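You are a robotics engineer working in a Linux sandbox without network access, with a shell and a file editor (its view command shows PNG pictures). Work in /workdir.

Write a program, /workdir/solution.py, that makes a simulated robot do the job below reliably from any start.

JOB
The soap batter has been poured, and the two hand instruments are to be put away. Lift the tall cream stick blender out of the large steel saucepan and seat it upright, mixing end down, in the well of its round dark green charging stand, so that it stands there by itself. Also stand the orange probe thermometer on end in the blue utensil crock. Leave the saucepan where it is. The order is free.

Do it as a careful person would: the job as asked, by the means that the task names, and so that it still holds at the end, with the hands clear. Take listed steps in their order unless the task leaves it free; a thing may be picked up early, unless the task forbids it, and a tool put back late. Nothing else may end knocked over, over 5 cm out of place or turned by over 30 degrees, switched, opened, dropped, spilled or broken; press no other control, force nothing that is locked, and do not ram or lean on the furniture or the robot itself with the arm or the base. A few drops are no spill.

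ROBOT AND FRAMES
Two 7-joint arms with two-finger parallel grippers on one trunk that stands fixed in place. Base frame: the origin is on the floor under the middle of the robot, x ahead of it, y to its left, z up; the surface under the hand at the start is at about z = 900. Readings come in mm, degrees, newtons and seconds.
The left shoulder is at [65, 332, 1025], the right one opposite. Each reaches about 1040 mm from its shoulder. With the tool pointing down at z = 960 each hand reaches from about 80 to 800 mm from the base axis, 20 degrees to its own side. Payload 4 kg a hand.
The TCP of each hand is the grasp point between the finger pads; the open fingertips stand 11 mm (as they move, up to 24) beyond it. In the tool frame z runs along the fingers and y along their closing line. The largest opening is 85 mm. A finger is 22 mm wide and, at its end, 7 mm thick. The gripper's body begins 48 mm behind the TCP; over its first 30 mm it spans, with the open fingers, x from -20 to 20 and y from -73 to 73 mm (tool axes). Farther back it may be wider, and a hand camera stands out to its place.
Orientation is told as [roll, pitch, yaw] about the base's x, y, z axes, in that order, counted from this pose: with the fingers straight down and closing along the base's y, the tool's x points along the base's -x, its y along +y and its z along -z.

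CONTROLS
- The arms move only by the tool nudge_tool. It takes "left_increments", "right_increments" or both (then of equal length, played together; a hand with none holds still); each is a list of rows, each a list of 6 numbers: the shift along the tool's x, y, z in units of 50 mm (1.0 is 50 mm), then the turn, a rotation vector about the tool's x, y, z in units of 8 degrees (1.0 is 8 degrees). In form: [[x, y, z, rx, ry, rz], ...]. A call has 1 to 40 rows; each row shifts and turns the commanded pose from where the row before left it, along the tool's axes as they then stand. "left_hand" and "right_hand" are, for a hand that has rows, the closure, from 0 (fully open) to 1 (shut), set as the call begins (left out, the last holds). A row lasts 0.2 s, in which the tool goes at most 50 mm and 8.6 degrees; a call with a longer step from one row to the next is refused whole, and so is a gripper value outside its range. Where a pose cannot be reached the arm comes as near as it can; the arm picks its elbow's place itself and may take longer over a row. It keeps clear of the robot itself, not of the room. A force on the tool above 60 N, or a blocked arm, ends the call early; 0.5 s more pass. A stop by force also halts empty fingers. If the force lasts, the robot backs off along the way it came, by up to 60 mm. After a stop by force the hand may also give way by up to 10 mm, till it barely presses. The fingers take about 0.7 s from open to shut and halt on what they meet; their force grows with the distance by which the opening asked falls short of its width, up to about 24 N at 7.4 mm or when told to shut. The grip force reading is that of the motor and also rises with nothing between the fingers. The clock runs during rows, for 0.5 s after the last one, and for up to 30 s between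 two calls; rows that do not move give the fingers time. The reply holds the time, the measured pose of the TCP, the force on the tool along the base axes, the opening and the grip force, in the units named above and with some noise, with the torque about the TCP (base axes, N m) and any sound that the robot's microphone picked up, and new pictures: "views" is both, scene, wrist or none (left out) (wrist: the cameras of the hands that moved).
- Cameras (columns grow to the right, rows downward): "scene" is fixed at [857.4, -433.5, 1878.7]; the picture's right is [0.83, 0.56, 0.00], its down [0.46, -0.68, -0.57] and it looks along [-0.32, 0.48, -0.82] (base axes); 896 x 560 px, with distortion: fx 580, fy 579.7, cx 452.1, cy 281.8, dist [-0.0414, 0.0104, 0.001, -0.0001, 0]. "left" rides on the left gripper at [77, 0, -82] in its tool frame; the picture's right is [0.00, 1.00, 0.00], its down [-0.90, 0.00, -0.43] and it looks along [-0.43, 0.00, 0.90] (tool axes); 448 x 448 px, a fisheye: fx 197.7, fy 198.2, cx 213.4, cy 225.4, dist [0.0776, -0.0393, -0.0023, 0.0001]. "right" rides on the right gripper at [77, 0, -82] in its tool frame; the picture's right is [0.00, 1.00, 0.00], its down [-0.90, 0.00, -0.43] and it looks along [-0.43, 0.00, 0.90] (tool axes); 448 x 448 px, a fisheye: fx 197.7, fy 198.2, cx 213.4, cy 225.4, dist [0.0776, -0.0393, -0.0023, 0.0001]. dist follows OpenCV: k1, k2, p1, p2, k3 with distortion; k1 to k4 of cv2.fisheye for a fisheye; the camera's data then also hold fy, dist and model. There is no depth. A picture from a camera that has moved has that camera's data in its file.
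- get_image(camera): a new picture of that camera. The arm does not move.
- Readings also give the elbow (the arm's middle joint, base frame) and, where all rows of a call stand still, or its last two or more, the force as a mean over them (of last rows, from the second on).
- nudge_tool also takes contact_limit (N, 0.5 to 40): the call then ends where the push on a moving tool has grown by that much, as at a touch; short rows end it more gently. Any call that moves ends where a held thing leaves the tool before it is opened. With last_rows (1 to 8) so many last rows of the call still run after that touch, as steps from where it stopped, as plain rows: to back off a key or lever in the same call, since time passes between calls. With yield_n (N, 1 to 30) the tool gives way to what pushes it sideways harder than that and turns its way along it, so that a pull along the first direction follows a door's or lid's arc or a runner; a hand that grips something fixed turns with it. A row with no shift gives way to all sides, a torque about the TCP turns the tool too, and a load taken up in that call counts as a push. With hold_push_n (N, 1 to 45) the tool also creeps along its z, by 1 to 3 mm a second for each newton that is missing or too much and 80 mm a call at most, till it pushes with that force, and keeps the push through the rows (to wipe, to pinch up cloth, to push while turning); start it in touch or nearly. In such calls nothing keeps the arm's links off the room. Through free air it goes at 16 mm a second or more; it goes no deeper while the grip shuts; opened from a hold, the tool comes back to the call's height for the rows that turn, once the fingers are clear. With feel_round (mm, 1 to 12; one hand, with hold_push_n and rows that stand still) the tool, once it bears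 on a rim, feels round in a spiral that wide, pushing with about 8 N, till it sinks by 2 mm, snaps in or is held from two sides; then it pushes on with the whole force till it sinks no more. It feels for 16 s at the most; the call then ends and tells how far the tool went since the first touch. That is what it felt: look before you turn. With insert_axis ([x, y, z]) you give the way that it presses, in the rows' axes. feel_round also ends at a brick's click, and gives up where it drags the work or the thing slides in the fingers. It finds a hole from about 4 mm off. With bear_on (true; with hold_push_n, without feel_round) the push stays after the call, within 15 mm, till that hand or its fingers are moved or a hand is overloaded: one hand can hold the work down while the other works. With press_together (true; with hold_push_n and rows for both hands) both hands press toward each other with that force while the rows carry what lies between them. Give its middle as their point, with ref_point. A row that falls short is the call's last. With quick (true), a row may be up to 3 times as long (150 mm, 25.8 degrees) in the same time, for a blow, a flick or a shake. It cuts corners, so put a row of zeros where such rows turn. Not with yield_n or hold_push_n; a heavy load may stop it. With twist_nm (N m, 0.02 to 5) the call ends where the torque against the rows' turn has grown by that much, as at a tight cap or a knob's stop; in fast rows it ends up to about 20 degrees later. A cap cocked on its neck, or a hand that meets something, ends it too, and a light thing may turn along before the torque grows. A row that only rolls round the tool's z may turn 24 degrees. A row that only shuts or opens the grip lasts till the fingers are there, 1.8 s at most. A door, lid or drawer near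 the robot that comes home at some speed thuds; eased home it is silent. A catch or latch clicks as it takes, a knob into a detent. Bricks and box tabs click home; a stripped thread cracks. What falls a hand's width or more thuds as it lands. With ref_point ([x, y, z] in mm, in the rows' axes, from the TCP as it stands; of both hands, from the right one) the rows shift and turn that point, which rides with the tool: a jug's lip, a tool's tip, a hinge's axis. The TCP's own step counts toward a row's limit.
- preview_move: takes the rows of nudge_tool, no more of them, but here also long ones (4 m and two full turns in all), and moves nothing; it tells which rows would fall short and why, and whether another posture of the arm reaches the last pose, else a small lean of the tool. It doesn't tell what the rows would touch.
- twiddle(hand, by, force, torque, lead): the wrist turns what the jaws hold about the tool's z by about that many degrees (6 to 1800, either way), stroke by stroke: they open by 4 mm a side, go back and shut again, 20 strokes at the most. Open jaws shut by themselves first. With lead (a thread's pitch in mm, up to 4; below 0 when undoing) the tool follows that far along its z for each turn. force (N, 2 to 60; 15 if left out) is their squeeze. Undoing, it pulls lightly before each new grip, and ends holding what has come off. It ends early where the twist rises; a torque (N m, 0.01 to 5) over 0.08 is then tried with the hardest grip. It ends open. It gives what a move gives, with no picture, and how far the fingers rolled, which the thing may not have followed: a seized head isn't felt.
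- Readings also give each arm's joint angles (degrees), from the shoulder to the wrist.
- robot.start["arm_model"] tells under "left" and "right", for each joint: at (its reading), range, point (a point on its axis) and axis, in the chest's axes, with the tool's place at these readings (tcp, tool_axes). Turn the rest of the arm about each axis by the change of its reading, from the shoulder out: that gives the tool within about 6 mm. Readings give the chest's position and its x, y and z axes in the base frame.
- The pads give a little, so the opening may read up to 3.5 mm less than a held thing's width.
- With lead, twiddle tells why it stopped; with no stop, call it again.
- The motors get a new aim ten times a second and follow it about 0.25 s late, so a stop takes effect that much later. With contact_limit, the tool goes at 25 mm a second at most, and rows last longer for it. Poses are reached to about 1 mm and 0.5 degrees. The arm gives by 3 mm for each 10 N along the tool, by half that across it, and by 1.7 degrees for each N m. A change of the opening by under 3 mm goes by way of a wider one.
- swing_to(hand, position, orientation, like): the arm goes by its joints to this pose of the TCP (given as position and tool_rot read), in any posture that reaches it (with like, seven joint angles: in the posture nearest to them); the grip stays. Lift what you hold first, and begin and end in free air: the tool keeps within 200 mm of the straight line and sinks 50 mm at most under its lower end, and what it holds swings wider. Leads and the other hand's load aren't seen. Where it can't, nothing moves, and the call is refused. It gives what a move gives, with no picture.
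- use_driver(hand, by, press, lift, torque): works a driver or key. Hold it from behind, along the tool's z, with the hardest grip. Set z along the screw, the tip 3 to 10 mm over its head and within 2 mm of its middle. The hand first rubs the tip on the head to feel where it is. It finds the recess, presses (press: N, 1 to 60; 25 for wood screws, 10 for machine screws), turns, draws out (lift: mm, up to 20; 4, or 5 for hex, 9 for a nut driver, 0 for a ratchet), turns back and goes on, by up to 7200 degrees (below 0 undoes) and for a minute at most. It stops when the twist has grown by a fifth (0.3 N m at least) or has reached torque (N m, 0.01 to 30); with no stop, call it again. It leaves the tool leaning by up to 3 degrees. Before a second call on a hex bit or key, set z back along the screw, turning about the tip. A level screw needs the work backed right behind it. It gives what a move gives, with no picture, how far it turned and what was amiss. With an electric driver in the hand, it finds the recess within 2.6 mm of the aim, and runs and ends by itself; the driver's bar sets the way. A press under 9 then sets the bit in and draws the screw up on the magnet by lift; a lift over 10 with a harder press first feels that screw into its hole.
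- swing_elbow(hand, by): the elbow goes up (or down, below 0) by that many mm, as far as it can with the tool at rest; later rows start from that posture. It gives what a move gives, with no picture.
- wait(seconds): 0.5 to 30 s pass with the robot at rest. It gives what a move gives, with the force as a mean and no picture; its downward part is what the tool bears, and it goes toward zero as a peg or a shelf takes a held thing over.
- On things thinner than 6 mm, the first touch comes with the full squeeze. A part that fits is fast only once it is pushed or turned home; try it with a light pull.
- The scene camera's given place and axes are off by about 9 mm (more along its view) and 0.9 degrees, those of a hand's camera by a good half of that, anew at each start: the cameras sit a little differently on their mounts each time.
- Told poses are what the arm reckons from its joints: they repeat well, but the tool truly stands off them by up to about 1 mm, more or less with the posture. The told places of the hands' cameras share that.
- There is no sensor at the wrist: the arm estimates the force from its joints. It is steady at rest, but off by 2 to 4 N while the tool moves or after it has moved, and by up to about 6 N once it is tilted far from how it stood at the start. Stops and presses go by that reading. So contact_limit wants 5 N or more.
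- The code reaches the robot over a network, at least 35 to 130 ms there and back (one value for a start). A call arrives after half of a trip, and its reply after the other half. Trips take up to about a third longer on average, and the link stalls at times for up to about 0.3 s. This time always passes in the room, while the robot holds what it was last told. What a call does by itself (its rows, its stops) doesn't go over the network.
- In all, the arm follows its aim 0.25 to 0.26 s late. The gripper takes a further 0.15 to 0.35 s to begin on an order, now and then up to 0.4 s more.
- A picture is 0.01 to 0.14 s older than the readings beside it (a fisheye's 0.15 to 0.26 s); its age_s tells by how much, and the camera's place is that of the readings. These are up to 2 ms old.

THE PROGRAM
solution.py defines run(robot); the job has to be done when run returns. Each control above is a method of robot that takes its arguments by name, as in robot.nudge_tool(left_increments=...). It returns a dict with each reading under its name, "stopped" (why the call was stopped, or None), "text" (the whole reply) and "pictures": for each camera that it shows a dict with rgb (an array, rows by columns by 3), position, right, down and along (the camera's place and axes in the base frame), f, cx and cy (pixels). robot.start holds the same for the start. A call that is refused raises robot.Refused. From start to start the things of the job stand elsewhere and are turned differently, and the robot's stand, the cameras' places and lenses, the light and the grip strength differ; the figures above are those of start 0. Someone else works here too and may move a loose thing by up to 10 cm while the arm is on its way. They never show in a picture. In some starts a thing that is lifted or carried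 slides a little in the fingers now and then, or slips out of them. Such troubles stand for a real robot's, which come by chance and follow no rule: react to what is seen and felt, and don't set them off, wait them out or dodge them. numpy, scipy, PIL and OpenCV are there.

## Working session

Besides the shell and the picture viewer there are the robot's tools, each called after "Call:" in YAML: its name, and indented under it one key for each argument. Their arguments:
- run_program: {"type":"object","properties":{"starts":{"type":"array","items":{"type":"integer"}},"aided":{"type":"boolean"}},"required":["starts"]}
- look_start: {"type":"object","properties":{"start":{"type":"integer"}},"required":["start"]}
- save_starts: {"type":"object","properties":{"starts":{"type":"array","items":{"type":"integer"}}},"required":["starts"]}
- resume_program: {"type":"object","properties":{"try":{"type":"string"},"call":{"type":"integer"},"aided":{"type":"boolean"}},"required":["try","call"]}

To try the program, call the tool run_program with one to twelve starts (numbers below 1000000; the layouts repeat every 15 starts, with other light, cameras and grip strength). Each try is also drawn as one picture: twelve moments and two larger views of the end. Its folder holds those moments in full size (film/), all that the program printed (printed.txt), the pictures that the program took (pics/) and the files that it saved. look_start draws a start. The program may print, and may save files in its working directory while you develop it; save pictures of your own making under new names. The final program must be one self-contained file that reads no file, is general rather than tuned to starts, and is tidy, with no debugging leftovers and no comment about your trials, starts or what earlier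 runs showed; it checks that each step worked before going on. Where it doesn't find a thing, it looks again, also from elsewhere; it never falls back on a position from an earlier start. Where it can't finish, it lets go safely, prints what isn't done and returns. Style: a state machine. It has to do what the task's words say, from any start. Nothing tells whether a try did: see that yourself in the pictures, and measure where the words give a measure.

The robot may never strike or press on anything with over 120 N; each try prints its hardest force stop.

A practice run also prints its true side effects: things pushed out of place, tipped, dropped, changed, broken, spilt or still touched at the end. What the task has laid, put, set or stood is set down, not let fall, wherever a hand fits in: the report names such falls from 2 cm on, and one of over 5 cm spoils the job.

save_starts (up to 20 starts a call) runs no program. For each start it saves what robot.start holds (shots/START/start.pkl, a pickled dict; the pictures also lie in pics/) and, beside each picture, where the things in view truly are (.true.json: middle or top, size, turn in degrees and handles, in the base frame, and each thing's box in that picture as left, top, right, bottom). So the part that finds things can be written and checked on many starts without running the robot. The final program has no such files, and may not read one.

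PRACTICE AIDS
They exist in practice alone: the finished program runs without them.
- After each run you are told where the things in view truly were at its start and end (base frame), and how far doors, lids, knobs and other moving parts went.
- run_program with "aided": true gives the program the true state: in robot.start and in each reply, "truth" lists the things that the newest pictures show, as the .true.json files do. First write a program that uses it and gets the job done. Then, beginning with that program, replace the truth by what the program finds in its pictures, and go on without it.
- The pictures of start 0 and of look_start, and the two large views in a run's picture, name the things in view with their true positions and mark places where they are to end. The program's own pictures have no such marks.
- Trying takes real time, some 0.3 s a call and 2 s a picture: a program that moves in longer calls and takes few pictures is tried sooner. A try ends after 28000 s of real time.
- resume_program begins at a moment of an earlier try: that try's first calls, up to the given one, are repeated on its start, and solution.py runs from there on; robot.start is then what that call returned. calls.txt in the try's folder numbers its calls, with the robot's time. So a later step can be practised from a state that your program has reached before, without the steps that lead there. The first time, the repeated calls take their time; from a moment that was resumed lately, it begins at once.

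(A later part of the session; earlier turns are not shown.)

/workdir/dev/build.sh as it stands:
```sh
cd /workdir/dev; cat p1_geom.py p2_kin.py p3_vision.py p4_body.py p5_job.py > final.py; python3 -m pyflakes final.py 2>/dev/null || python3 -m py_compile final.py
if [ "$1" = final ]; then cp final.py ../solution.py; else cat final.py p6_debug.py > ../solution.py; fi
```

View /workdir/runs/024_start3009/film.png

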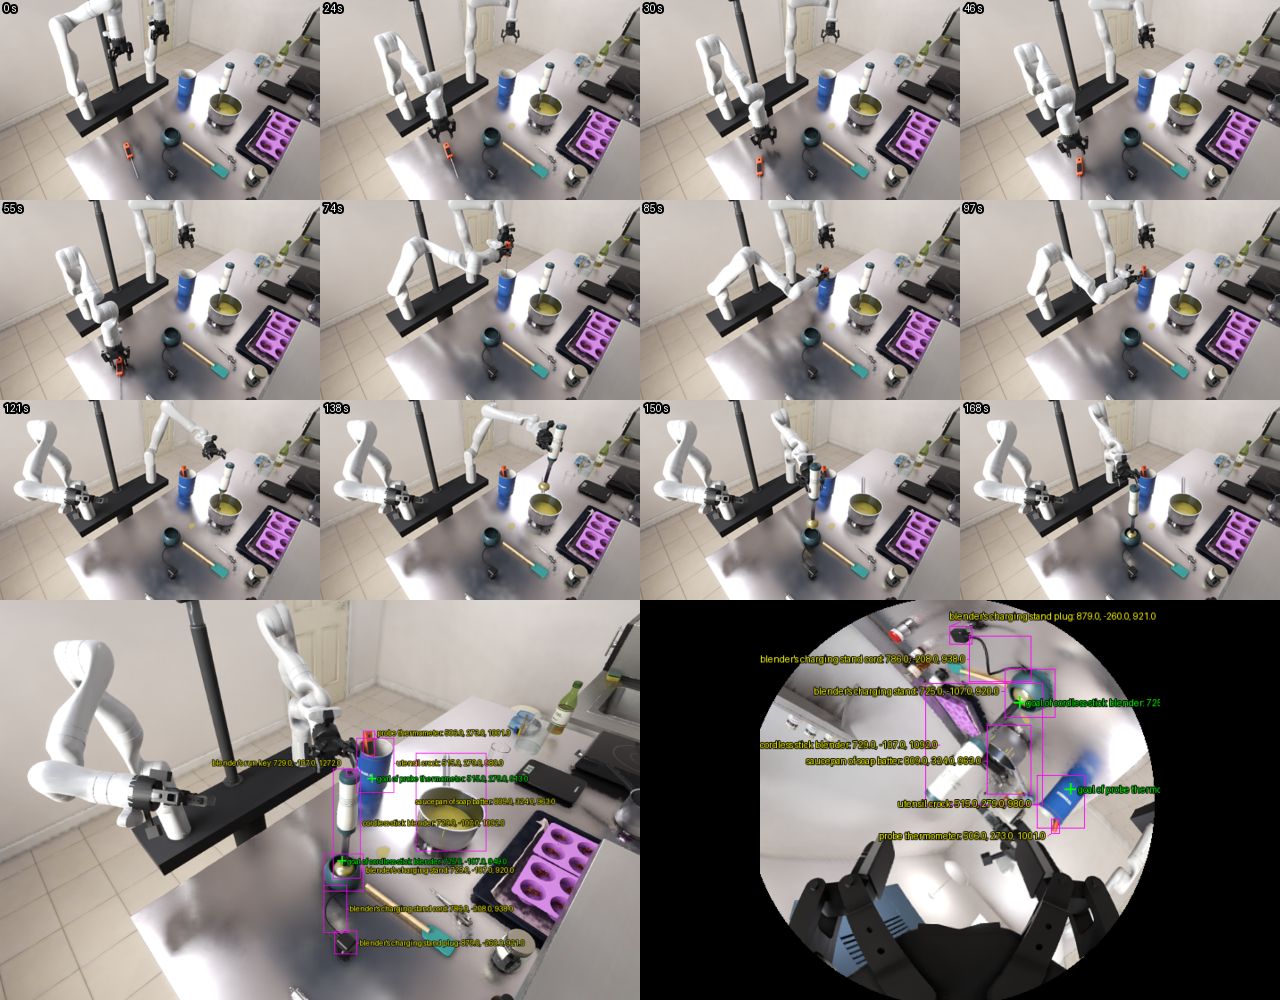

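View /workdir/runs/024_start3008/film.png

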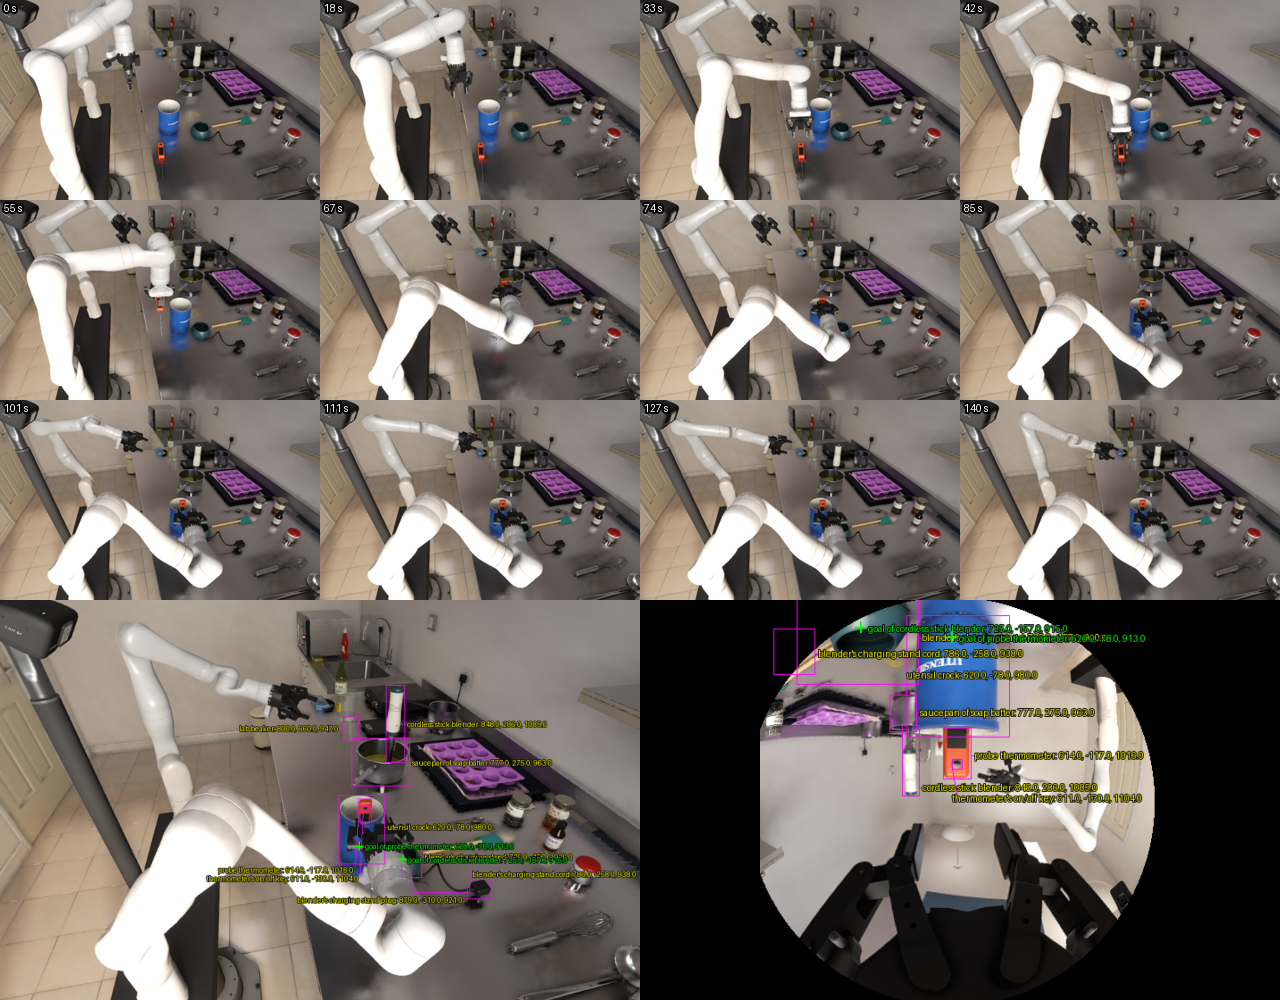

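```bash
cd /workdir/dev; cat p4_body.py
```

```text
# ---------------------------------------------------------------- moving

CLUTTER = (0.0, 0.0, 5000.0, COUNTER + 65)  # a post for the small things that lie about
HANDLES = (5300.0, 0.0, 5000.0, COUNTER + 130)  # and one for jars and handles, to keep over where possible


class Trouble(Exception):
    """A step did not go as planned."""


def other(hand):
    return HANDS[1 - HANDS.index(hand)]


class Body:
    """The robot's controls, its latest readings, and moves that keep clear of what is known."""

    def __init__(self, robot):
        self.robot = robot
        self.now = robot.start
        chest = Pose(np.array(self.now['chest position']), np.array(self.now['chest axes']).T)
        self.arms = {hand: Arm(self.now['arm_model'][hand], chest) for hand in HANDS}
        self.loads = {}
        self.random = np.random.default_rng(0)

    def pose(self, hand):
        R = Rotation.from_euler('xyz', self.now[hand + '_tool_rot'], degrees=True).as_matrix()
        return Pose(np.array(self.now[hand + '_position']), R @ TOOL_DOWN)

    def joints(self, hand):
        return np.array(self.now[hand + '_joint angles'])

    def opening(self, hand):
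        return self.now[hand + '_opening']

    def carried(self, hand):
        return np.vstack([hand_balls(self.opening(hand)), self.loads.get(hand, np.zeros((0, 4)))])

    def balls(self, hand, postures=None):
        postures = [self.joints(hand)] if postures is None else postures
        return self.arms[hand].balls(np.array(postures), self.carried(hand)).reshape(-1, 4)

    def bare_balls(self, hand):
        return self.arms[hand].balls(self.joints(hand)[None], hand_balls(self.opening(hand)))[0]

    def shortfall(self, hand, height):
        """How far the hand has yet to rise for its load to hang well clear of that height over the counter."""
        balls = balls_at(self.pose(hand), self.loads[hand])
        return COUNTER + height + 35 - (balls[:, 2] - balls[:, 3]).min()

    def rest(self):
        self.now = self.robot.wait(seconds=0.5)

    def set_fingers(self, hand, opening):
        if abs(self.opening(hand) - opening) > 3:
            self.now = self.robot.nudge_tool(**{hand + '_increments': [[0.0] * 6] * 5,
                                                hand + '_hand': float(1 - opening / WIDEST)})

    def play(self, hand, poses, mm=35.0, degrees=7.5, **stops):
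        """Follows the poses; gives the reason if the move was stopped."""
        rows = rows_along(poses, mm, degrees)
        for i in range(0, len(rows), 40):
            self.now = self.robot.nudge_tool(**{hand + '_increments': rows[i:i + 40]}, **stops)
            if self.now['stopped']:
                break
        return self.now['stopped']

    def glide(self, hand, *corners, **options):
        """Goes straight from corner to corner, and checks that the hand got to the last one."""
        self.play(hand, line(self.pose(hand), *corners), **options)
        self.check_arrival(hand, corners[-1])

    def retreat(self, hand, *corners, mm=20.0):
        """Goes straight from corner to corner, as far as the arm can with ease."""
        poses = line(self.pose(hand), *corners)
        track = self.arms[hand].follow(self.joints(hand), poses)
        self.play(hand, poses[:max(len(track) if len(track) == len(poses) else len(track) - 2, 2)], mm=mm)

    def touch_down(self, hand, goal, mm, newtons):
        """Goes slowly toward the goal; tells whether something was touched on the way."""
        stopped = self.play(hand, line(self.pose(hand), goal), mm=mm, contact_limit=newtons)
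        return bool(stopped) or self.pose(hand).p[2] > goal.p[2] + 4

    def is_at(self, hand, goal):
        step = self.pose(hand).step_to(goal)
        return np.linalg.norm(step[:3]) < 6 and np.linalg.norm(step[3:]) < 3

    def check_arrival(self, hand, goal):
        if self.now['stopped'] or not self.is_at(hand, goal):
            raise Trouble('the %s hand did not get to its goal (%s)' % (hand, self.now['stopped'] or 'out of reach'))

    def swing(self, hand, posture, pose=None):
        """Goes by the joints to the posture, in halves if the whole way is refused."""
        pose = pose or self.arms[hand].poses(posture[None])[0]
        with warnings.catch_warnings():
            warnings.simplefilter('ignore')
            angles = Rotation.from_matrix(pose.R @ TOOL_DOWN).as_euler('xyz', degrees=True)
        try:
            self.now = self.robot.swing_to(hand=hand, position=pose.p.tolist(), orientation=angles.tolist(),
                                           like=posture.tolist())
        except self.robot.Refused:
            if np.abs(posture - self.joints(hand)).max() < 12:
                raise
            self.swing(hand, (posture + self.joints(hand)) / 2)
            self.swing(hand, posture, pose)
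        self.check_arrival(hand, pose)

    def room(self, hand, postures, posts):
        """For each posture, how far the arm and its load keep from the posts and from the other arm."""
        return gaps(self.arms[hand].balls(postures, self.carried(hand)), posts, self.balls(other(hand)))

    def clearance(self, hand, track, posts):
        """The least room along the track, once it has left the tight place in which it may begin."""
        room = self.room(hand, track, posts)
        leaving = np.logical_and.accumulate(np.append(np.diff(room) > 0.5, False))
        return room[~leaving | (room > 8)].min()

    def route(self, plan, posts):
        """The best clear way to the plan's pose: a rise, postures to swing through, and a descent."""
        hand, arm = plan.hand, self.arms[plan.hand]

        def risers(pose, posture):
            yield 0, posture
            for rise in (60, 130, 200):
                poses = line(pose, pose.shifted(rise * UP))
                track = arm.follow(posture, poses)
                if len(track) < len(poses) or self.clearance(hand, track, posts) < 5:
                    return
                yield rise, track[-1]

        found = []
        ends = itertools.product(risers(self.pose(hand), self.joints(hand)), risers(plan.pose, plan.posture))
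        for ((rise, a), (drop, b)), arch in itertools.product(ends, range(4)):
            legs = max(int(np.abs(b - a).max() / 80) + 1, 3 if arch else 1)
            t = np.linspace(0, 1, legs + 1)[:, None]
            stops = a + (b - a) * t + np.sin(np.pi * t) * arch * np.array([0, -8, 0, -3, 0, 0, 0])
            stops = np.clip(stops, arm.low + 1, arm.high - 1)
            track = np.vstack([np.linspace(*leg, 14) for leg in zip(stops, stops[1:])])
            clear = self.clearance(hand, track, posts + [CLUTTER])
            if clear > 8:
                near = max(35 - clear, 0) + max(20 - self.room(hand, track, [HANDLES]).min(), 0) / 10
                found.append(((rise + drop) / 30 + arch * 1.5 + near, rise, stops[1:], drop))
        return min(found, key=lambda way: way[0])[1:] if found else None

    def travel(self, plans, posts):
        """Takes a hand through free air to the first of the plans to which there is a way; gives that plan."""
        for plan in plans[:8]:
            hand = plan.hand
            if self.is_at(hand, plan.pose):
                return plan
            way = self.route(plan, posts)
            if way is None:
                continue
            rise, stops, drop = way
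            if rise:
                self.glide(hand, self.pose(hand).shifted(rise * UP))
            try:
                for posture in stops[:-1]:
                    self.swing(hand, posture)
                self.swing(hand, stops[-1], plan.pose.shifted(drop * UP))
            except self.robot.Refused:
                continue
            if drop:
                self.glide(hand, plan.pose)
            return plan
        raise Trouble('there is no clear way for the arm')

    def carry(self, hand, goals, posts):
        """Takes the hand up, across and down to the first goal to which there is a way, without tipping it."""
        arm, start = self.arms[hand], self.pose(hand)
        for goal in goals[:4]:
            aside, found = np.cross(UP, unit(goal.p - start.p)), []
            for rise, bow in itertools.product((0, 50, 100), (0, 70, -70, 140, -140)):
                top = max(start.p[2], goal.p[2]) + rise
                a, b = (pose.shifted((top - pose.p[2]) * UP) for pose in (start, goal))
                over = [blend(a, b, t).shifted(bow * np.sin(np.pi * t) * aside) for t in np.linspace(0, 1, 9)]
                poses = line(start, *over, goal)
                track = arm.follow(self.joints(hand), poses)
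                clear = self.clearance(hand, track, posts) if len(track) == len(poses) else 0
                if clear > 5:
                    cost = rise / 25 + abs(bow) / 40 + max(35 - clear, 0) / 2 + arm.strain(track).max()
                    found.append((cost, poses))
            if found:
                self.play(hand, min(found, key=lambda way: way[0])[1], mm=17)
                return self.check_arrival(hand, goal)
        raise Trouble('there is no clear way to carry it')


# ---------------------------------------------------------------- choosing poses

# A pose for a hand and the arm's posture there; style tells how the grip that follows is made.
Plan = namedtuple('Plan', 'cost hand pose posture style')

CASE_OPENING, CASE_HOVER = 54.0, 85.0
CROCK_HOVER = CROCK_HEIGHT - CROCK_FLOOR + 35
CROCK_LEAN = 3.0
BLENDER_HOVER, BLENDER_LIFT = 150.0, 215.0
LOADED_REACH = 885.0  # level distance from the shoulder beyond which the blender's weight may overtax it
OVER_THE_FINGERS = np.array([-0.1, 0.0, 1.0])  # the middle of a hand camera's free view, in tool axes


def best_first(plans):
    return sorted((plan for plan in plans if np.isfinite(plan.cost)), key=lambda plan: plan.cost)


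def effort(a, b):
    return np.abs(a - b).sum(-1) / 300


def approaches(arm, hovers, *goals):
    """For each hover pose its posture, and the strain there and at the goals that are reached from it."""
    postures, strain = arm.postures(hovers)
    for poses in goals:
        near, reached = arm.solve(poses, postures, 12)
        strain = strain + np.where(reached, arm.strain(near), np.inf)
    return postures, strain


def thermometer_grip(thermometer, thickness, lean, side, roll):
    """The tool's pose for a pinch of the lying case, leaning toward the probe, with the camera on either side.

    A case that lies on its edge is taken nearer to its middle, so that no finger comes on its key.
    """
    along = unit(thermometer.R[:, 0] * [1, 1, 0])
    R = turn(along, roll) @ turn(np.cross(along, UP), lean) @ axes_from(-UP, side * along)
    fingertips = [(x, y, z) for x in (-11, 11) for y, z in ((-23, 22.5), (23, 22.5), (-34, 19.5), (34, 19.5))]
    p = thermometer.p - (4 if thickness > CASE_THICKNESS else 15) * along - (23.5 - thickness / 2) * R[:, 2]
    return Pose(np.append(p[:2], COUNTER + 2.5 - (fingertips @ R[2]).min()), R)


def thermometer_release(crock, held, thickness, azimuth, lean):
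    """The tool's pose when the held thermometer stands on its tip, leaning just short of the crock's rim."""
    R = facing(azimuth, lean) @ TOOL_DOWN
    foot = np.sign(lean) * (CROCK_MOUTH - thickness / 2) - (CROCK_HEIGHT - CROCK_FLOOR) * np.tan(np.radians(lean))
    tip = crock.p + CROCK_FLOOR * UP + foot * heading(azimuth)
    return Pose(tip - R @ TIP, R) @ held.inverse()


def blender_hold(dip):
    """The blender's pose in the frame of a tool that grips its body, dipping by so many degrees."""
    R = facing(0, dip)
    return Pose(BLENDER_GRIP * UP - 4 * R[:, 2], R).inverse()


def blender_grip(foot, held, azimuth):
    """The tool's pose, pointing along azimuth, when the held blender stands upright at foot."""
    return Pose(foot, turn(UP, azimuth)) @ Pose(held.p, axes_from(held.R[:, 2], UP)).inverse()


class Planner:
    """Chooses poses for the hands. Posts are what stands about; doubts are where something may be."""

    def __init__(self, body, posts, doubts):
        self.body, self.posts, self.doubts = body, posts, doubts

    def crowding(self, pose, opening):
        """A cost that grows as the hand comes near the posts or into the doubts."""
        balls = balls_at(pose, hand_balls(opening))
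        clear = gap(balls, self.posts)
        if clear < 2:
            return np.inf
        return (max(22 - clear, 0) / 10) ** 2 + 1.5 * ramp(gap(balls, self.doubts), 0, -30)

    def over_crock(self, hand, held, thickness, crock, posture):
        """Poses over the crock from which the hand, coming from this posture, may stand the thermometer in it."""
        choices = []
        for style in itertools.product(range(0, 360, 20), (CROCK_LEAN, -CROCK_LEAN)):
            pose = thermometer_release(crock, held, thickness, *style)
            cost = self.crowding(pose, CASE_OPENING)
            if np.isfinite(cost):
                choices.append((cost, pose, style))
        if not choices:
            return []
        costs, poses, styles = zip(*choices)
        hovers = [pose.shifted(CROCK_HOVER * UP) for pose in poses]
        postures, strains = approaches(self.body.arms[hand], hovers, poses, [pose.backed(70) for pose in poses])
        return best_first(Plan(cost + 0.7 * strain + effort(posture, q), hand, hover, q, style)
                          for cost, strain, hover, q, style in zip(costs, strains, hovers, postures, styles))

    def over_thermometer(self, thermometer, thickness, crock):
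        """Poses over the lying thermometer for grips with which the crock can be reached too."""
        plans = []
        for hand, side, lean in itertools.product(HANDS, (-1, 1), range(-20, 51, 10)):
            styles = [(lean, side, roll) for roll in (0, -10, 10)]
            grips = [thermometer_grip(thermometer, thickness, *style) for style in styles]
            if gap(balls_at(grips[0], hand_balls(CASE_OPENING)[:7]), [CLUTTER]) < -35:
                continue
            hovers = [grip.shifted(CASE_HOVER * UP) for grip in grips]
            postures, strains = approaches(self.body.arms[hand], hovers, grips)
            if np.isinf(strains).all():
                continue
            held = grips[0].inverse() @ thermometer
            releases = self.over_crock(hand, held, thickness, crock, postures[strains.argmin()])
            grazing = max(angle_between(CAMERA - held.p, held.R[:, 2]) - 45, 0) / 20
            for style, grip, hover, posture, strain in zip(styles, grips, hovers, postures, strains):
                cost = strain + self.crowding(grip, CASE_OPENING) + (releases[0].cost if releases else np.inf)
                cost += abs(style[2]) / 8 + ((lean - 20) / 25) ** 2 + grazing ** 2
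                cost += effort(self.body.joints(hand), posture) / 2 + 1.5 * (hand == 'left')
                plans.append(Plan(cost, hand, hover, posture, style))
        return best_first(plans)

    def before_upright(self, hand, foot, held):
        """Poses a little way back from grips on a blender that stands at foot."""
        arm = self.body.arms[hand]
        azimuths = [bearing(foot - arm.shoulder) + off for off in range(-45, 46, 15)]
        grips = [blender_grip(foot, held, azimuth) for azimuth in azimuths]
        hovers = [grip.backed(BLENDER_HOVER).shifted(60 * UP) for grip in grips]
        postures, strains = approaches(arm, hovers, grips, [grip.shifted(BLENDER_LIFT * UP) for grip in grips])
        strains += max(np.hypot(*(foot - arm.shoulder)[:2]) - LOADED_REACH, 0) / 4
        crowdings = [max(self.crowding(pose, WIDEST) for pose in (grip, grip.backed(110), hover))
                     for grip, hover in zip(grips, hovers)]
        return best_first(Plan(cost, hand, hover, posture, (held, azimuth))
                          for cost, hover, posture, azimuth in zip(strains + crowdings, hovers, postures, azimuths))

    def before_blender(self, blender, seat):
        """Poses before the blender for grips with which it can be seated too, each with the plan at the seat."""
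        pairs = []
        for hand, dip in itertools.product(HANDS, (4, 14)):
            seats = self.before_upright(hand, seat, blender_hold(dip))
            if seats:
                extra = seats[0].cost + dip / 30 + (hand == 'right')
                pairs += [(plan._replace(cost=plan.cost + extra), seats[0])
                          for plan in self.before_upright(hand, blender, blender_hold(dip))]
        return sorted(pairs, key=lambda pair: pair[0].cost)

    def views(self, hand, marks, sight, busy):
        """Poses from which the hand's camera sees all the marks, and the first of them along about sight.

        They are picked from many postures at random; busy are the balls where the other arm will be.
        """
        arm, now = self.body.arms[hand], self.body.joints(hand)
        q = self.body.random.uniform((-130, -45, 0, 30, -100, -100, -150), (130, 60, 0, 130, 100, 100, 150), (80000, 7))
        places, axes = arm.chain(q)[2:]
        eyes = places + axes @ CAMERA
        rays = marks[0] - eyes
        cost = arm.strain(q) + effort(now, q) + np.linalg.norm(rays, axis=1) / 130
        cost += (angle_between(rays, sight) / 30) ** 2 + ((angle_between(rays, -UP) - 55) / 15) ** 2
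        for mark in marks:
            cost += (np.maximum(angle_between(mark - eyes, axes @ OVER_THE_FINGERS) - 22, 0) / 8) ** 2
        keep = np.argsort(cost)[:500]
        q, eyes, cost = q[keep], eyes[keep], cost[keep]
        balls = arm.balls(q, hand_balls(WIDEST))
        clear = gaps(balls, [], busy)
        cost += (np.maximum(170 - clear, 0) / 30) ** 2
        cost[(clear < 50) | (gaps(balls, self.posts + [HANDLES]) < 50)] = np.inf
        beams = np.insert(np.linspace(marks[0], eyes, 20, axis=1), 3, 40.0, axis=-1)
        screens = [post for post in self.posts if np.hypot(*(marks[0][:2] - post[:2])) > post[2]]
        cost += np.maximum(-gaps(beams, screens, busy), 0) / 12
        return best_first(Plan(*plan, None) for plan in zip(cost, itertools.repeat(hand), arm.poses(q), q))
```

```bash
cd /workdir/runs/024_start3009; cat calls.txt | cut -c1-110 | grep -v get_image | tail -75; ls pics | grep scene.png | tr '\n' ' '
```

```text
1 1.1 s wait
5 10.0 s swing_to
6 13.1 s swing_to
7 17.6 s swing_to
8 19.7 s nudge_tool
9 22.5 s swing_to
10 23.9 s nudge_tool
11 24.9 s wait
15 29.0 s nudge_tool
16 30.0 s wait
20 32.5 s wait
21 34.6 s nudge_tool
22 35.7 s wait
26 42.3 s swing_to
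27 44.0 s swing_to
28 45.3 s nudge_tool
29 46.4 s wait
33 50.5 s nudge_tool
34 51.6 s wait
38 54.4 s nudge_tool
39 55.4 s wait
43 58.3 s nudge_tool
44 59.4 s wait
45 61.7 s nudge_tool
46 62.7 s wait
50 65.1 s nudge_tool
51 67.2 s swing_to
52 69.4 s swing_to
53 71.7 s swing_to
54 73.1 s nudge_tool
55 74.1 s wait
59 78.7 s nudge_tool
60 79.8 s wait
64 85.3 s nudge_tool
65 86.4 s wait
69 88.9 s nudge_tool
70 91.5 s nudge_tool
71 93.5 s nudge_tool
72 95.8 s nudge_tool
73 96.9 s wait
77 106.5 s swing_to
78 110.7 s swing_to
79 112.6 s nudge_tool
80 117.2 s swing_to
81 121.4 s swing_to
82 122.5 s wait
86 125.8 s nudge_tool
87 126.9 s wait
91 129.6 s nudge_tool
92 130.7 s wait
96 133.9 s nudge_tool
97 135.0 s wait
98 138.1 s nudge_tool
99 139.2 s wait
103 148.5 s nudge_tool
104 149.6 s wait
108 154.5 s nudge_tool
109 155.5 s wait
113 160.3 s nudge_tool
114 161.3 s wait
118 164.7 s nudge_tool
119 167.0 s nudge_tool
120 168.1 s wait
000_scene.png 002_scene.png 015_scene.png 021_scene.png 028_scene.png 036_scene.png 042_scene.png 047_scene.png 055_scene.png 065_scene.png 071_scene.png 077_scene.png 087_scene.png 099_scene.png 104_scene.png 109_scene.png 117_scene.png 123_scene.png 128_scene.png 133_scene.png 139_scene.png 
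```

```bash
cd /workdir/dev; cat p1_geom.py | head -150; cat t_sim.py; cat dry.sh; cat mont.py
```

```text
"""Puts the thermometer into the utensil crock and the stick blender into its stand."""
import itertools
import warnings
from collections import namedtuple
from functools import partial

import cv2
import numpy as np
from scipy.linalg import block_diag
from scipy.spatial.distance import cdist
from scipy.spatial.transform import Rotation

HANDS = ('right', 'left')
UP = np.array([0.0, 0.0, 1.0])
TOOL_DOWN = np.diag([-1.0, 1.0, -1.0])

# Sizes in mm.
COUNTER = 900.0
WIDEST = 85.0
CAMERA = np.array([77.0, 0.0, -82.0])
STAND_RADIUS, STAND_HEIGHT, WELL_FLOOR = 56.0, 40.0, 12.0
CROCK_RADIUS, CROCK_MOUTH, CROCK_HEIGHT, CROCK_FLOOR = 62.0, 48.0, 160.0, 9.5
PAN_HEIGHT, PAN_FLOOR = 128.0, 5.0
PAN_REACH, HANDLE_REACH = 135.0, 290.0  # from the blender that stands in it
BLENDER_HEIGHT, BLENDER_GRIP, BLENDER_WIDTH = 361.0, 243.0, 46.0
CASE_LENGTH, CASE_WIDTH, CASE_THICKNESS, PROBE_LENGTH = 94.0, 31.5, 17.0, 118.0

# The thermometer's frame lies in the middle of its case, x toward the probe, z out of its display.
# Those of the round things lie in the middle of their feet, z up. Balls (x, y, z, radius) cover them.
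TIP = np.array([CASE_LENGTH / 2 + PROBE_LENGTH, 0, 0])
BALLS = {'thermometer': np.array([(x, 0, 0, 17) for x in (-34, -11, 11, 34)]
                                 + [(x, 0, 0, 3) for x in range(60, 170, 21)], float),
         'blender': np.array([(0, 0, 12, 33)] + [(0, 0, z, 12) for z in range(50, 180, 25)]
                             + [(0, 0, z, 26) for z in range(200, 350, 28)], float)}


# ---------------------------------------------------------------- geometry

class Pose(namedtuple('Pose', 'p R')):
    """A place p and axes R (as columns) in the base frame."""

    def __matmul__(self, other):
        return Pose(self.p + self.R @ other.p, self.R @ other.R)

    def inverse(self):
        return Pose(-self.R.T @ self.p, self.R.T)

    def at(self, points):
        return self.p + np.asarray(points, float) @ self.R.T

    def shifted(self, by):
        return Pose(self.p + by, self.R)

    def backed(self, mm):
        return self.shifted(-mm * self.R[:, 2])

    def stepped(self, step):
        """Moved by a shift and a rotation vector (degrees) in its own axes."""
        return self @ Pose(step[:3], Rotation.from_rotvec(step[3:], degrees=True).as_matrix())

    def step_to(self, other):
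        return np.concatenate([self.R.T @ (other.p - self.p), rotvec(self.R, other.R)])

    def transfer(self):
        """The matrix that turns a small step of the parent frame into this frame's own step."""
        lever = np.radians(np.cross(np.eye(3), self.p).T)
        return np.block([[self.R.T, self.R.T @ lever], [np.zeros((3, 3)), self.R.T]])

    def spread(self, errors):
        """The covariance of this frame's step if the parent frame's step has these errors."""
        scaled = self.transfer() * errors
        return scaled @ scaled.T


ORIGIN = Pose(np.zeros(3), np.eye(3))


def unit(v):
    v = np.asarray(v, float)
    return v / np.maximum(np.linalg.norm(v, axis=-1, keepdims=True), 1e-9)


def turn(axis, degrees):
    return Rotation.from_rotvec(unit(axis) * np.radians(degrees)).as_matrix()


def heading(degrees):
    return np.array([np.cos(np.radians(degrees)), np.sin(np.radians(degrees)), 0.0])


def bearing(v):
    return float(np.degrees(np.arctan2(v[1], v[0])))


def angle_between(a, b):
    return np.degrees(np.arccos(np.clip(np.sum(unit(a) * unit(b), -1), -1, 1)))


def axes_from(z, x):
    """Axes with this z, whose x is as near to the given x as can be."""
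    z = unit(z)
    x = unit(x - z * np.dot(x, z))
    return np.column_stack([x, np.cross(z, x), z])


def facing(azimuth, dip):
    """Tool axes that point along azimuth, dip degrees under level, with the camera on top."""
    return axes_from(heading(azimuth), UP) @ turn([0, 1, 0], -dip)


def rotvec(a, b):
    """The turn from axes a to axes b, in degrees about a's axes."""
    return Rotation.from_matrix(a.T @ b).as_rotvec(degrees=True)


def blend(a, b, t):
    step = Rotation.from_rotvec(rotvec(a.R, b.R) * t, degrees=True).as_matrix()
    return Pose(a.p + (b.p - a.p) * t, a.R @ step)


def line(*corners):
    """Closely spaced poses along straight lines through the corners."""
    poses = [corners[0]]
    for a, b in zip(corners, corners[1:]):
        count = int(max(np.linalg.norm(b.p - a.p) / 20, np.linalg.norm(rotvec(a.R, b.R)) / 6)) + 1
        poses += [blend(a, b, (i + 1) / count) for i in range(count)]
    return poses


def rows_along(poses, mm, degrees):
    """Rows for nudge_tool that follow the poses, mm or degrees a row, starting and ending softly."""
    steps = [max(np.linalg.norm(b.p - a.p) / mm, np.linalg.norm(rotvec(a.R, b.R)) / degrees, 1e-6)
             for a, b in zip(poses, poses[1:])]
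    marks = np.concatenate([[0], np.cumsum(steps)])
    count = int(marks[-1]) + 3
    speed = np.minimum(np.minimum(np.arange(count) + 1, count - np.arange(count)) / 3, 1)
    rows, last = [], poses[0]
    for mark in np.cumsum(speed) / speed.sum() * marks[-1]:
        i = min(np.searchsorted(marks, mark, 'right') - 1, len(steps) - 1)
        pose = blend(poses[i], poses[i + 1], (mark - marks[i]) / steps[i])
        rows.append([*map(float, last.R.T @ (pose.p - last.p) / 50), *map(float, rotvec(last.R, pose.R) / 8)])
        last = pose
    return rows
"""Kinematic dry run of the job with perfect knowledge: checks the planners only."""
import sys, time, data, os
args = sys.argv[1:]
exec(open('final.py').read()); import pickle; np.set_printoptions(precision=1, suppress=True, linewidth=200)
def true_pose(name, t):
    if name == 'thermometer':
        a = -heading(t['yaw']); return Pose(np.array(t['centre']) - a * 59, axes_from(UP, a))
    return Pose(np.array([*t['centre'][:2], t['foot_top_z'][0]]), np.eye(3))
class Sim:
    class Refused(Exception): pass
    def __init__(s, st): s.start = st; s.now = {k: v for k, v in st.items() if k != 'pictures'}; s.now['stopped'] = None; s.b = Body(s); s.notes = []
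    def setq(s, h, q):
        p = s.b.arms[h].poses(np.array([q]))[0]; s.now = dict(s.now, stopped=None)
        s.now[h + '_joint angles'] = list(q); s.now[h + '_position'] = list(p.p)
        with warnings.catch_warnings():
            warnings.simplefilter('ignore'); s.now[h + '_tool_rot'] = list(Rotation.from_matrix(p.R @ TOOL_DOWN).as_euler('xyz', degrees=True))
        s.b.now = s.now; return s.now
    def wait(s, seconds): return dict(s.now, stopped=None)
    def swing_to(s, hand, position, orientation, like):
        s.now['time'] += np.abs(np.array(like) - s.b.joints(hand)).max() / 20 + 1; s.notes.append(hand[0] + 's')
        goal = Pose(np.array(position), Rotation.from_euler('xyz', orientation, degrees=True).as_matrix() @ TOOL_DOWN)
        return s.setq(hand, s.b.arms[hand].solve([goal], [like], 6)[0][0])
    def nudge_tool(s, contact_limit=None, **k):
        h = 'left' if 'left_increments' in k else 'right'; rows = np.array(k[h + '_increments']); s.now['time'] += len(rows) * .2 + .5
        if h + '_hand' in k:
            o = 85 * (1 - k[h + '_hand']); s.now = dict(s.now); s.now[h + '_opening'] = o or (32 if s.job.task == 'thermometer' else 43); s.b.now = s.now; return s.now
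        p = s.b.pose(h); q = s.b.joints(h); t = s.job.task
        for r in rows:
            p = p.stepped(r * [50, 50, 50, 8, 8, 8]); q = s.b.arms[h].solve([p], [q], 5)[0][0]
            if contact_limit in (6, 8) and (p @ s.job.world.poses[t]).at(TIP if t == 'thermometer' else [0, 0, 0])[2] < (910 if t == 'thermometer' else 913):
                return dict(s.setq(h, q), stopped='touch')
        return s.setq(h, q)
def trial(st, P, tag):
    sim = Sim(st); job = sim.job = Job(sim); w = job.world; w.poses.update(P); w.shapes.update({n: SHAPES[n][0] for n in SHAPES}); job.pan = P['blender'].p; out = []
    job.look = lambda *c: {t: {'scene'} for t in SHAPES}
    job.is_in_crock = lambda v: 'thermometer' not in w.poses
    def tr(j, state):
        if state.__name__ in ('grip_thermometer', 'stand_thermometer'): out.append('%s%s %.1f' % (j.plan.hand[0], j.plan.style, j.plan.cost))
        if state.__name__ == 'grip_blender': out.append('%s %.1f' % (j.plan.hand[0], j.plan.cost))
        if state.__name__ in ('grip_thermometer', 'grip_blender'): o = other(j.plan.hand); out.append('W%s%.0f' % (j.body.pose(o).p.astype(int), bearing(j.body.pose(o).R[:, 2])))
    for n in ('grip_thermometer', 'stand_thermometer', 'grip_blender'):
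        def wrapped(f=getattr(job, n)): tr(job, f); return f()
        wrapped.__name__ = n; setattr(job, n, wrapped)
    msgs = []; import builtins; globals().update(print=lambda *a: msgs.append(' '.join(a))); t0 = time.time(); job.run(); globals()['print'] = builtins.print; out = out[:6] + sorted(set(msgs))
    print(tag, 'OK' if len(job.done) == 2 else 'FAIL', list(job.tries.values()), 't=%.0f cpu=%.0f' % (sim.now['time'], time.time() - t0), *out, len(sim.notes), flush=True)
for a in args:
    s, _, seed = a.partition('+'); st, T = data.start(int(s)); P = {n: true_pose(n, T[n]) for n in SHAPES}
    if seed:
        rng = np.random.default_rng([int(s), int(seed)])
        while True:
            n = rng.choice(['thermometer', 'thermometer', 'crock', 'stand', 'blender']); Q = dict(P); d = 100 * heading(rng.uniform(0, 360))
            Q[n] = Pose(P[n].p + d, turn(UP, rng.uniform(-25, 25)) @ P[n].R)
            ps = [(*Q['crock'].p[:2], 62, 1060), (*Q['stand'].p[:2], 56, 940), (*Q['blender'].p[:2], 125, 1026)]
            if gap(balls_at(Q['thermometer'], BALLS['thermometer']), ps) > 15 and all(np.hypot(x[0] - y[0], x[1] - y[1]) > x[2] + y[2] + 15 for x, y in itertools.combinations(ps, 2)) and Q[n].p[0] > P['stand'].p[0] - 290: break
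        P = Q; a += ' %s%s' % (n[:2], d[:2].astype(int))
    trial(st, P, a)
cd /workdir/dev; sh build.sh; x=$1
(python3 t_sim.py $(for i in 0 1 2 3 4 5 6 7; do echo $i$x; done) > /tmp/a.txt 2>&1 &  python3 t_sim.py $(for i in 8 9 10 11 12 13 14; do echo $i$x; done) > /tmp/b.txt 2>&1; wait); cat /tmp/a.txt /tmp/b.txt
import sys, glob
from PIL import Image, ImageDraw
out, cols, size = sys.argv[1], int(sys.argv[2]), int(sys.argv[3])
fs = sys.argv[4:]
rows = (len(fs) + cols - 1) // cols
I0 = Image.open(fs[0]); h = int(size * I0.height / I0.width)
im = Image.new('RGB', (cols * size, rows * h))
for i, f in enumerate(fs):
    I = Image.open(f).convert('RGB'); s = min(size / I.width, h / I.height)
    I = I.resize((int(I.width * s), int(I.height * s)), Image.LANCZOS)
    ImageDraw.Draw(I).text((2, 2), f[-38:], fill=(255, 255, 0))
    im.paste(I, ((i % cols) * size, (i // cols) * h))
im.save(out)
```

```bash
cd /workdir/runs/024_start3009; cat > /tmp/q.py <<'E'
from PIL import Image, ImageDraw
fs=['087','099','104','109','117','123','128','133','139']
im=Image.new('RGB',(5*280,2*400))
for i,f in enumerate(fs):
    I=Image.open(f'pics/{f}_scene.png').convert('RGB').crop((450,130,590,330)).resize((280,400),Image.LANCZOS)
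    ImageDraw.Draw(I).text((2,2),f,fill=(0,0,0))
    im.paste(I,((i%5)*280,(i//5)*400))
im.save('/tmp/m.png')
E
python3 /tmp/q.py; ls pics | grep png | tr '\n' ' '
```

```text
000_left.png 000_right.png 000_scene.png 002_scene.png 003_left.png 004_right.png 015_scene.png 016_left.png 017_right.png 021_scene.png 022_left.png 023_right.png 028_scene.png 029_left.png 030_right.png 036_scene.png 037_left.png 038_right.png 042_scene.png 043_left.png 044_right.png 047_scene.png 048_left.png 049_right.png 055_scene.png 056_left.png 057_right.png 065_scene.png 066_left.png 067_right.png 071_scene.png 072_left.png 073_right.png 077_scene.png 078_left.png 079_right.png 087_scene.png 088_left.png 089_right.png 099_scene.png 100_left.png 101_right.png 104_scene.png 105_left.png 106_right.png 109_scene.png 110_left.png 111_right.png 117_scene.png 118_left.png 119_right.png 123_scene.png 124_left.png 125_right.png 128_scene.png 129_left.png 130_right.png 133_scene.png 134_left.png 135_right.png 139_scene.png 140_left.png 141_right.png 
```

View /tmp/m.png

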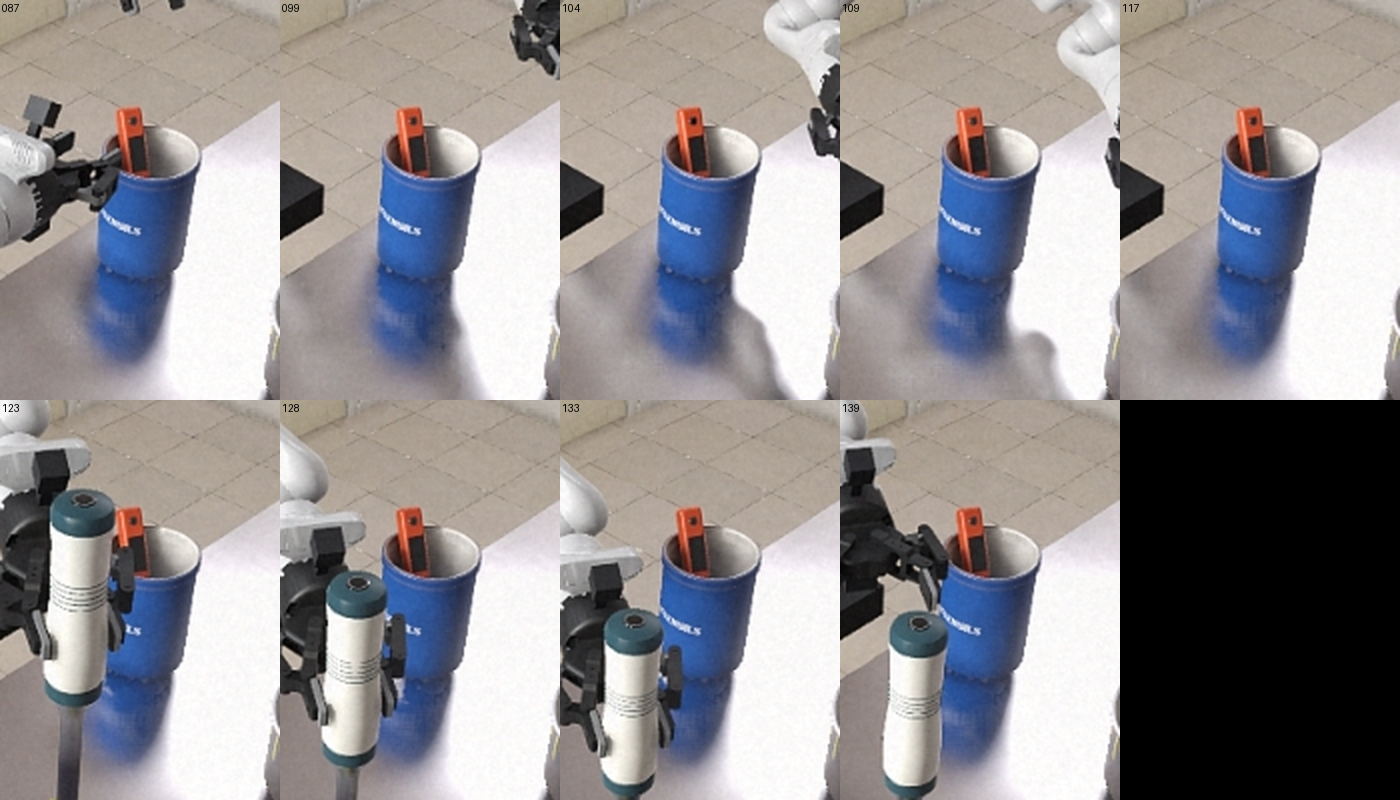

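```bash
cd /workdir/runs/024_start3009/pics; python3 /workdir/dev/mont.py /tmp/m.png 4 380 067_right.png 073_right.png 079_right.png 089_right.png 066_left.png 072_left.png 078_left.png 088_left.png; cat > /tmp/q.py <<'E'
from PIL import Image, ImageDraw
import glob
fs=['071_scene.png','077_scene.png','../film/07_97s.png','087_scene.png']
im=Image.new('RGB',(4*350,500))
for i,f in enumerate(fs):
    I=Image.open(f).convert('RGB'); print(I.size); I=I.resize((896,560)).crop((450,130,590,330)).resize((350,500),Image.LANCZOS)
    ImageDraw.Draw(I).text((2,2),f,fill=(0,0,0))
    im.paste(I,(i*350,0))
im.save('/tmp/m2.png')
E
python3 /tmp/q.py
```

```text
(896, 560)
(896, 560)
(640, 400)
(896, 560)
```

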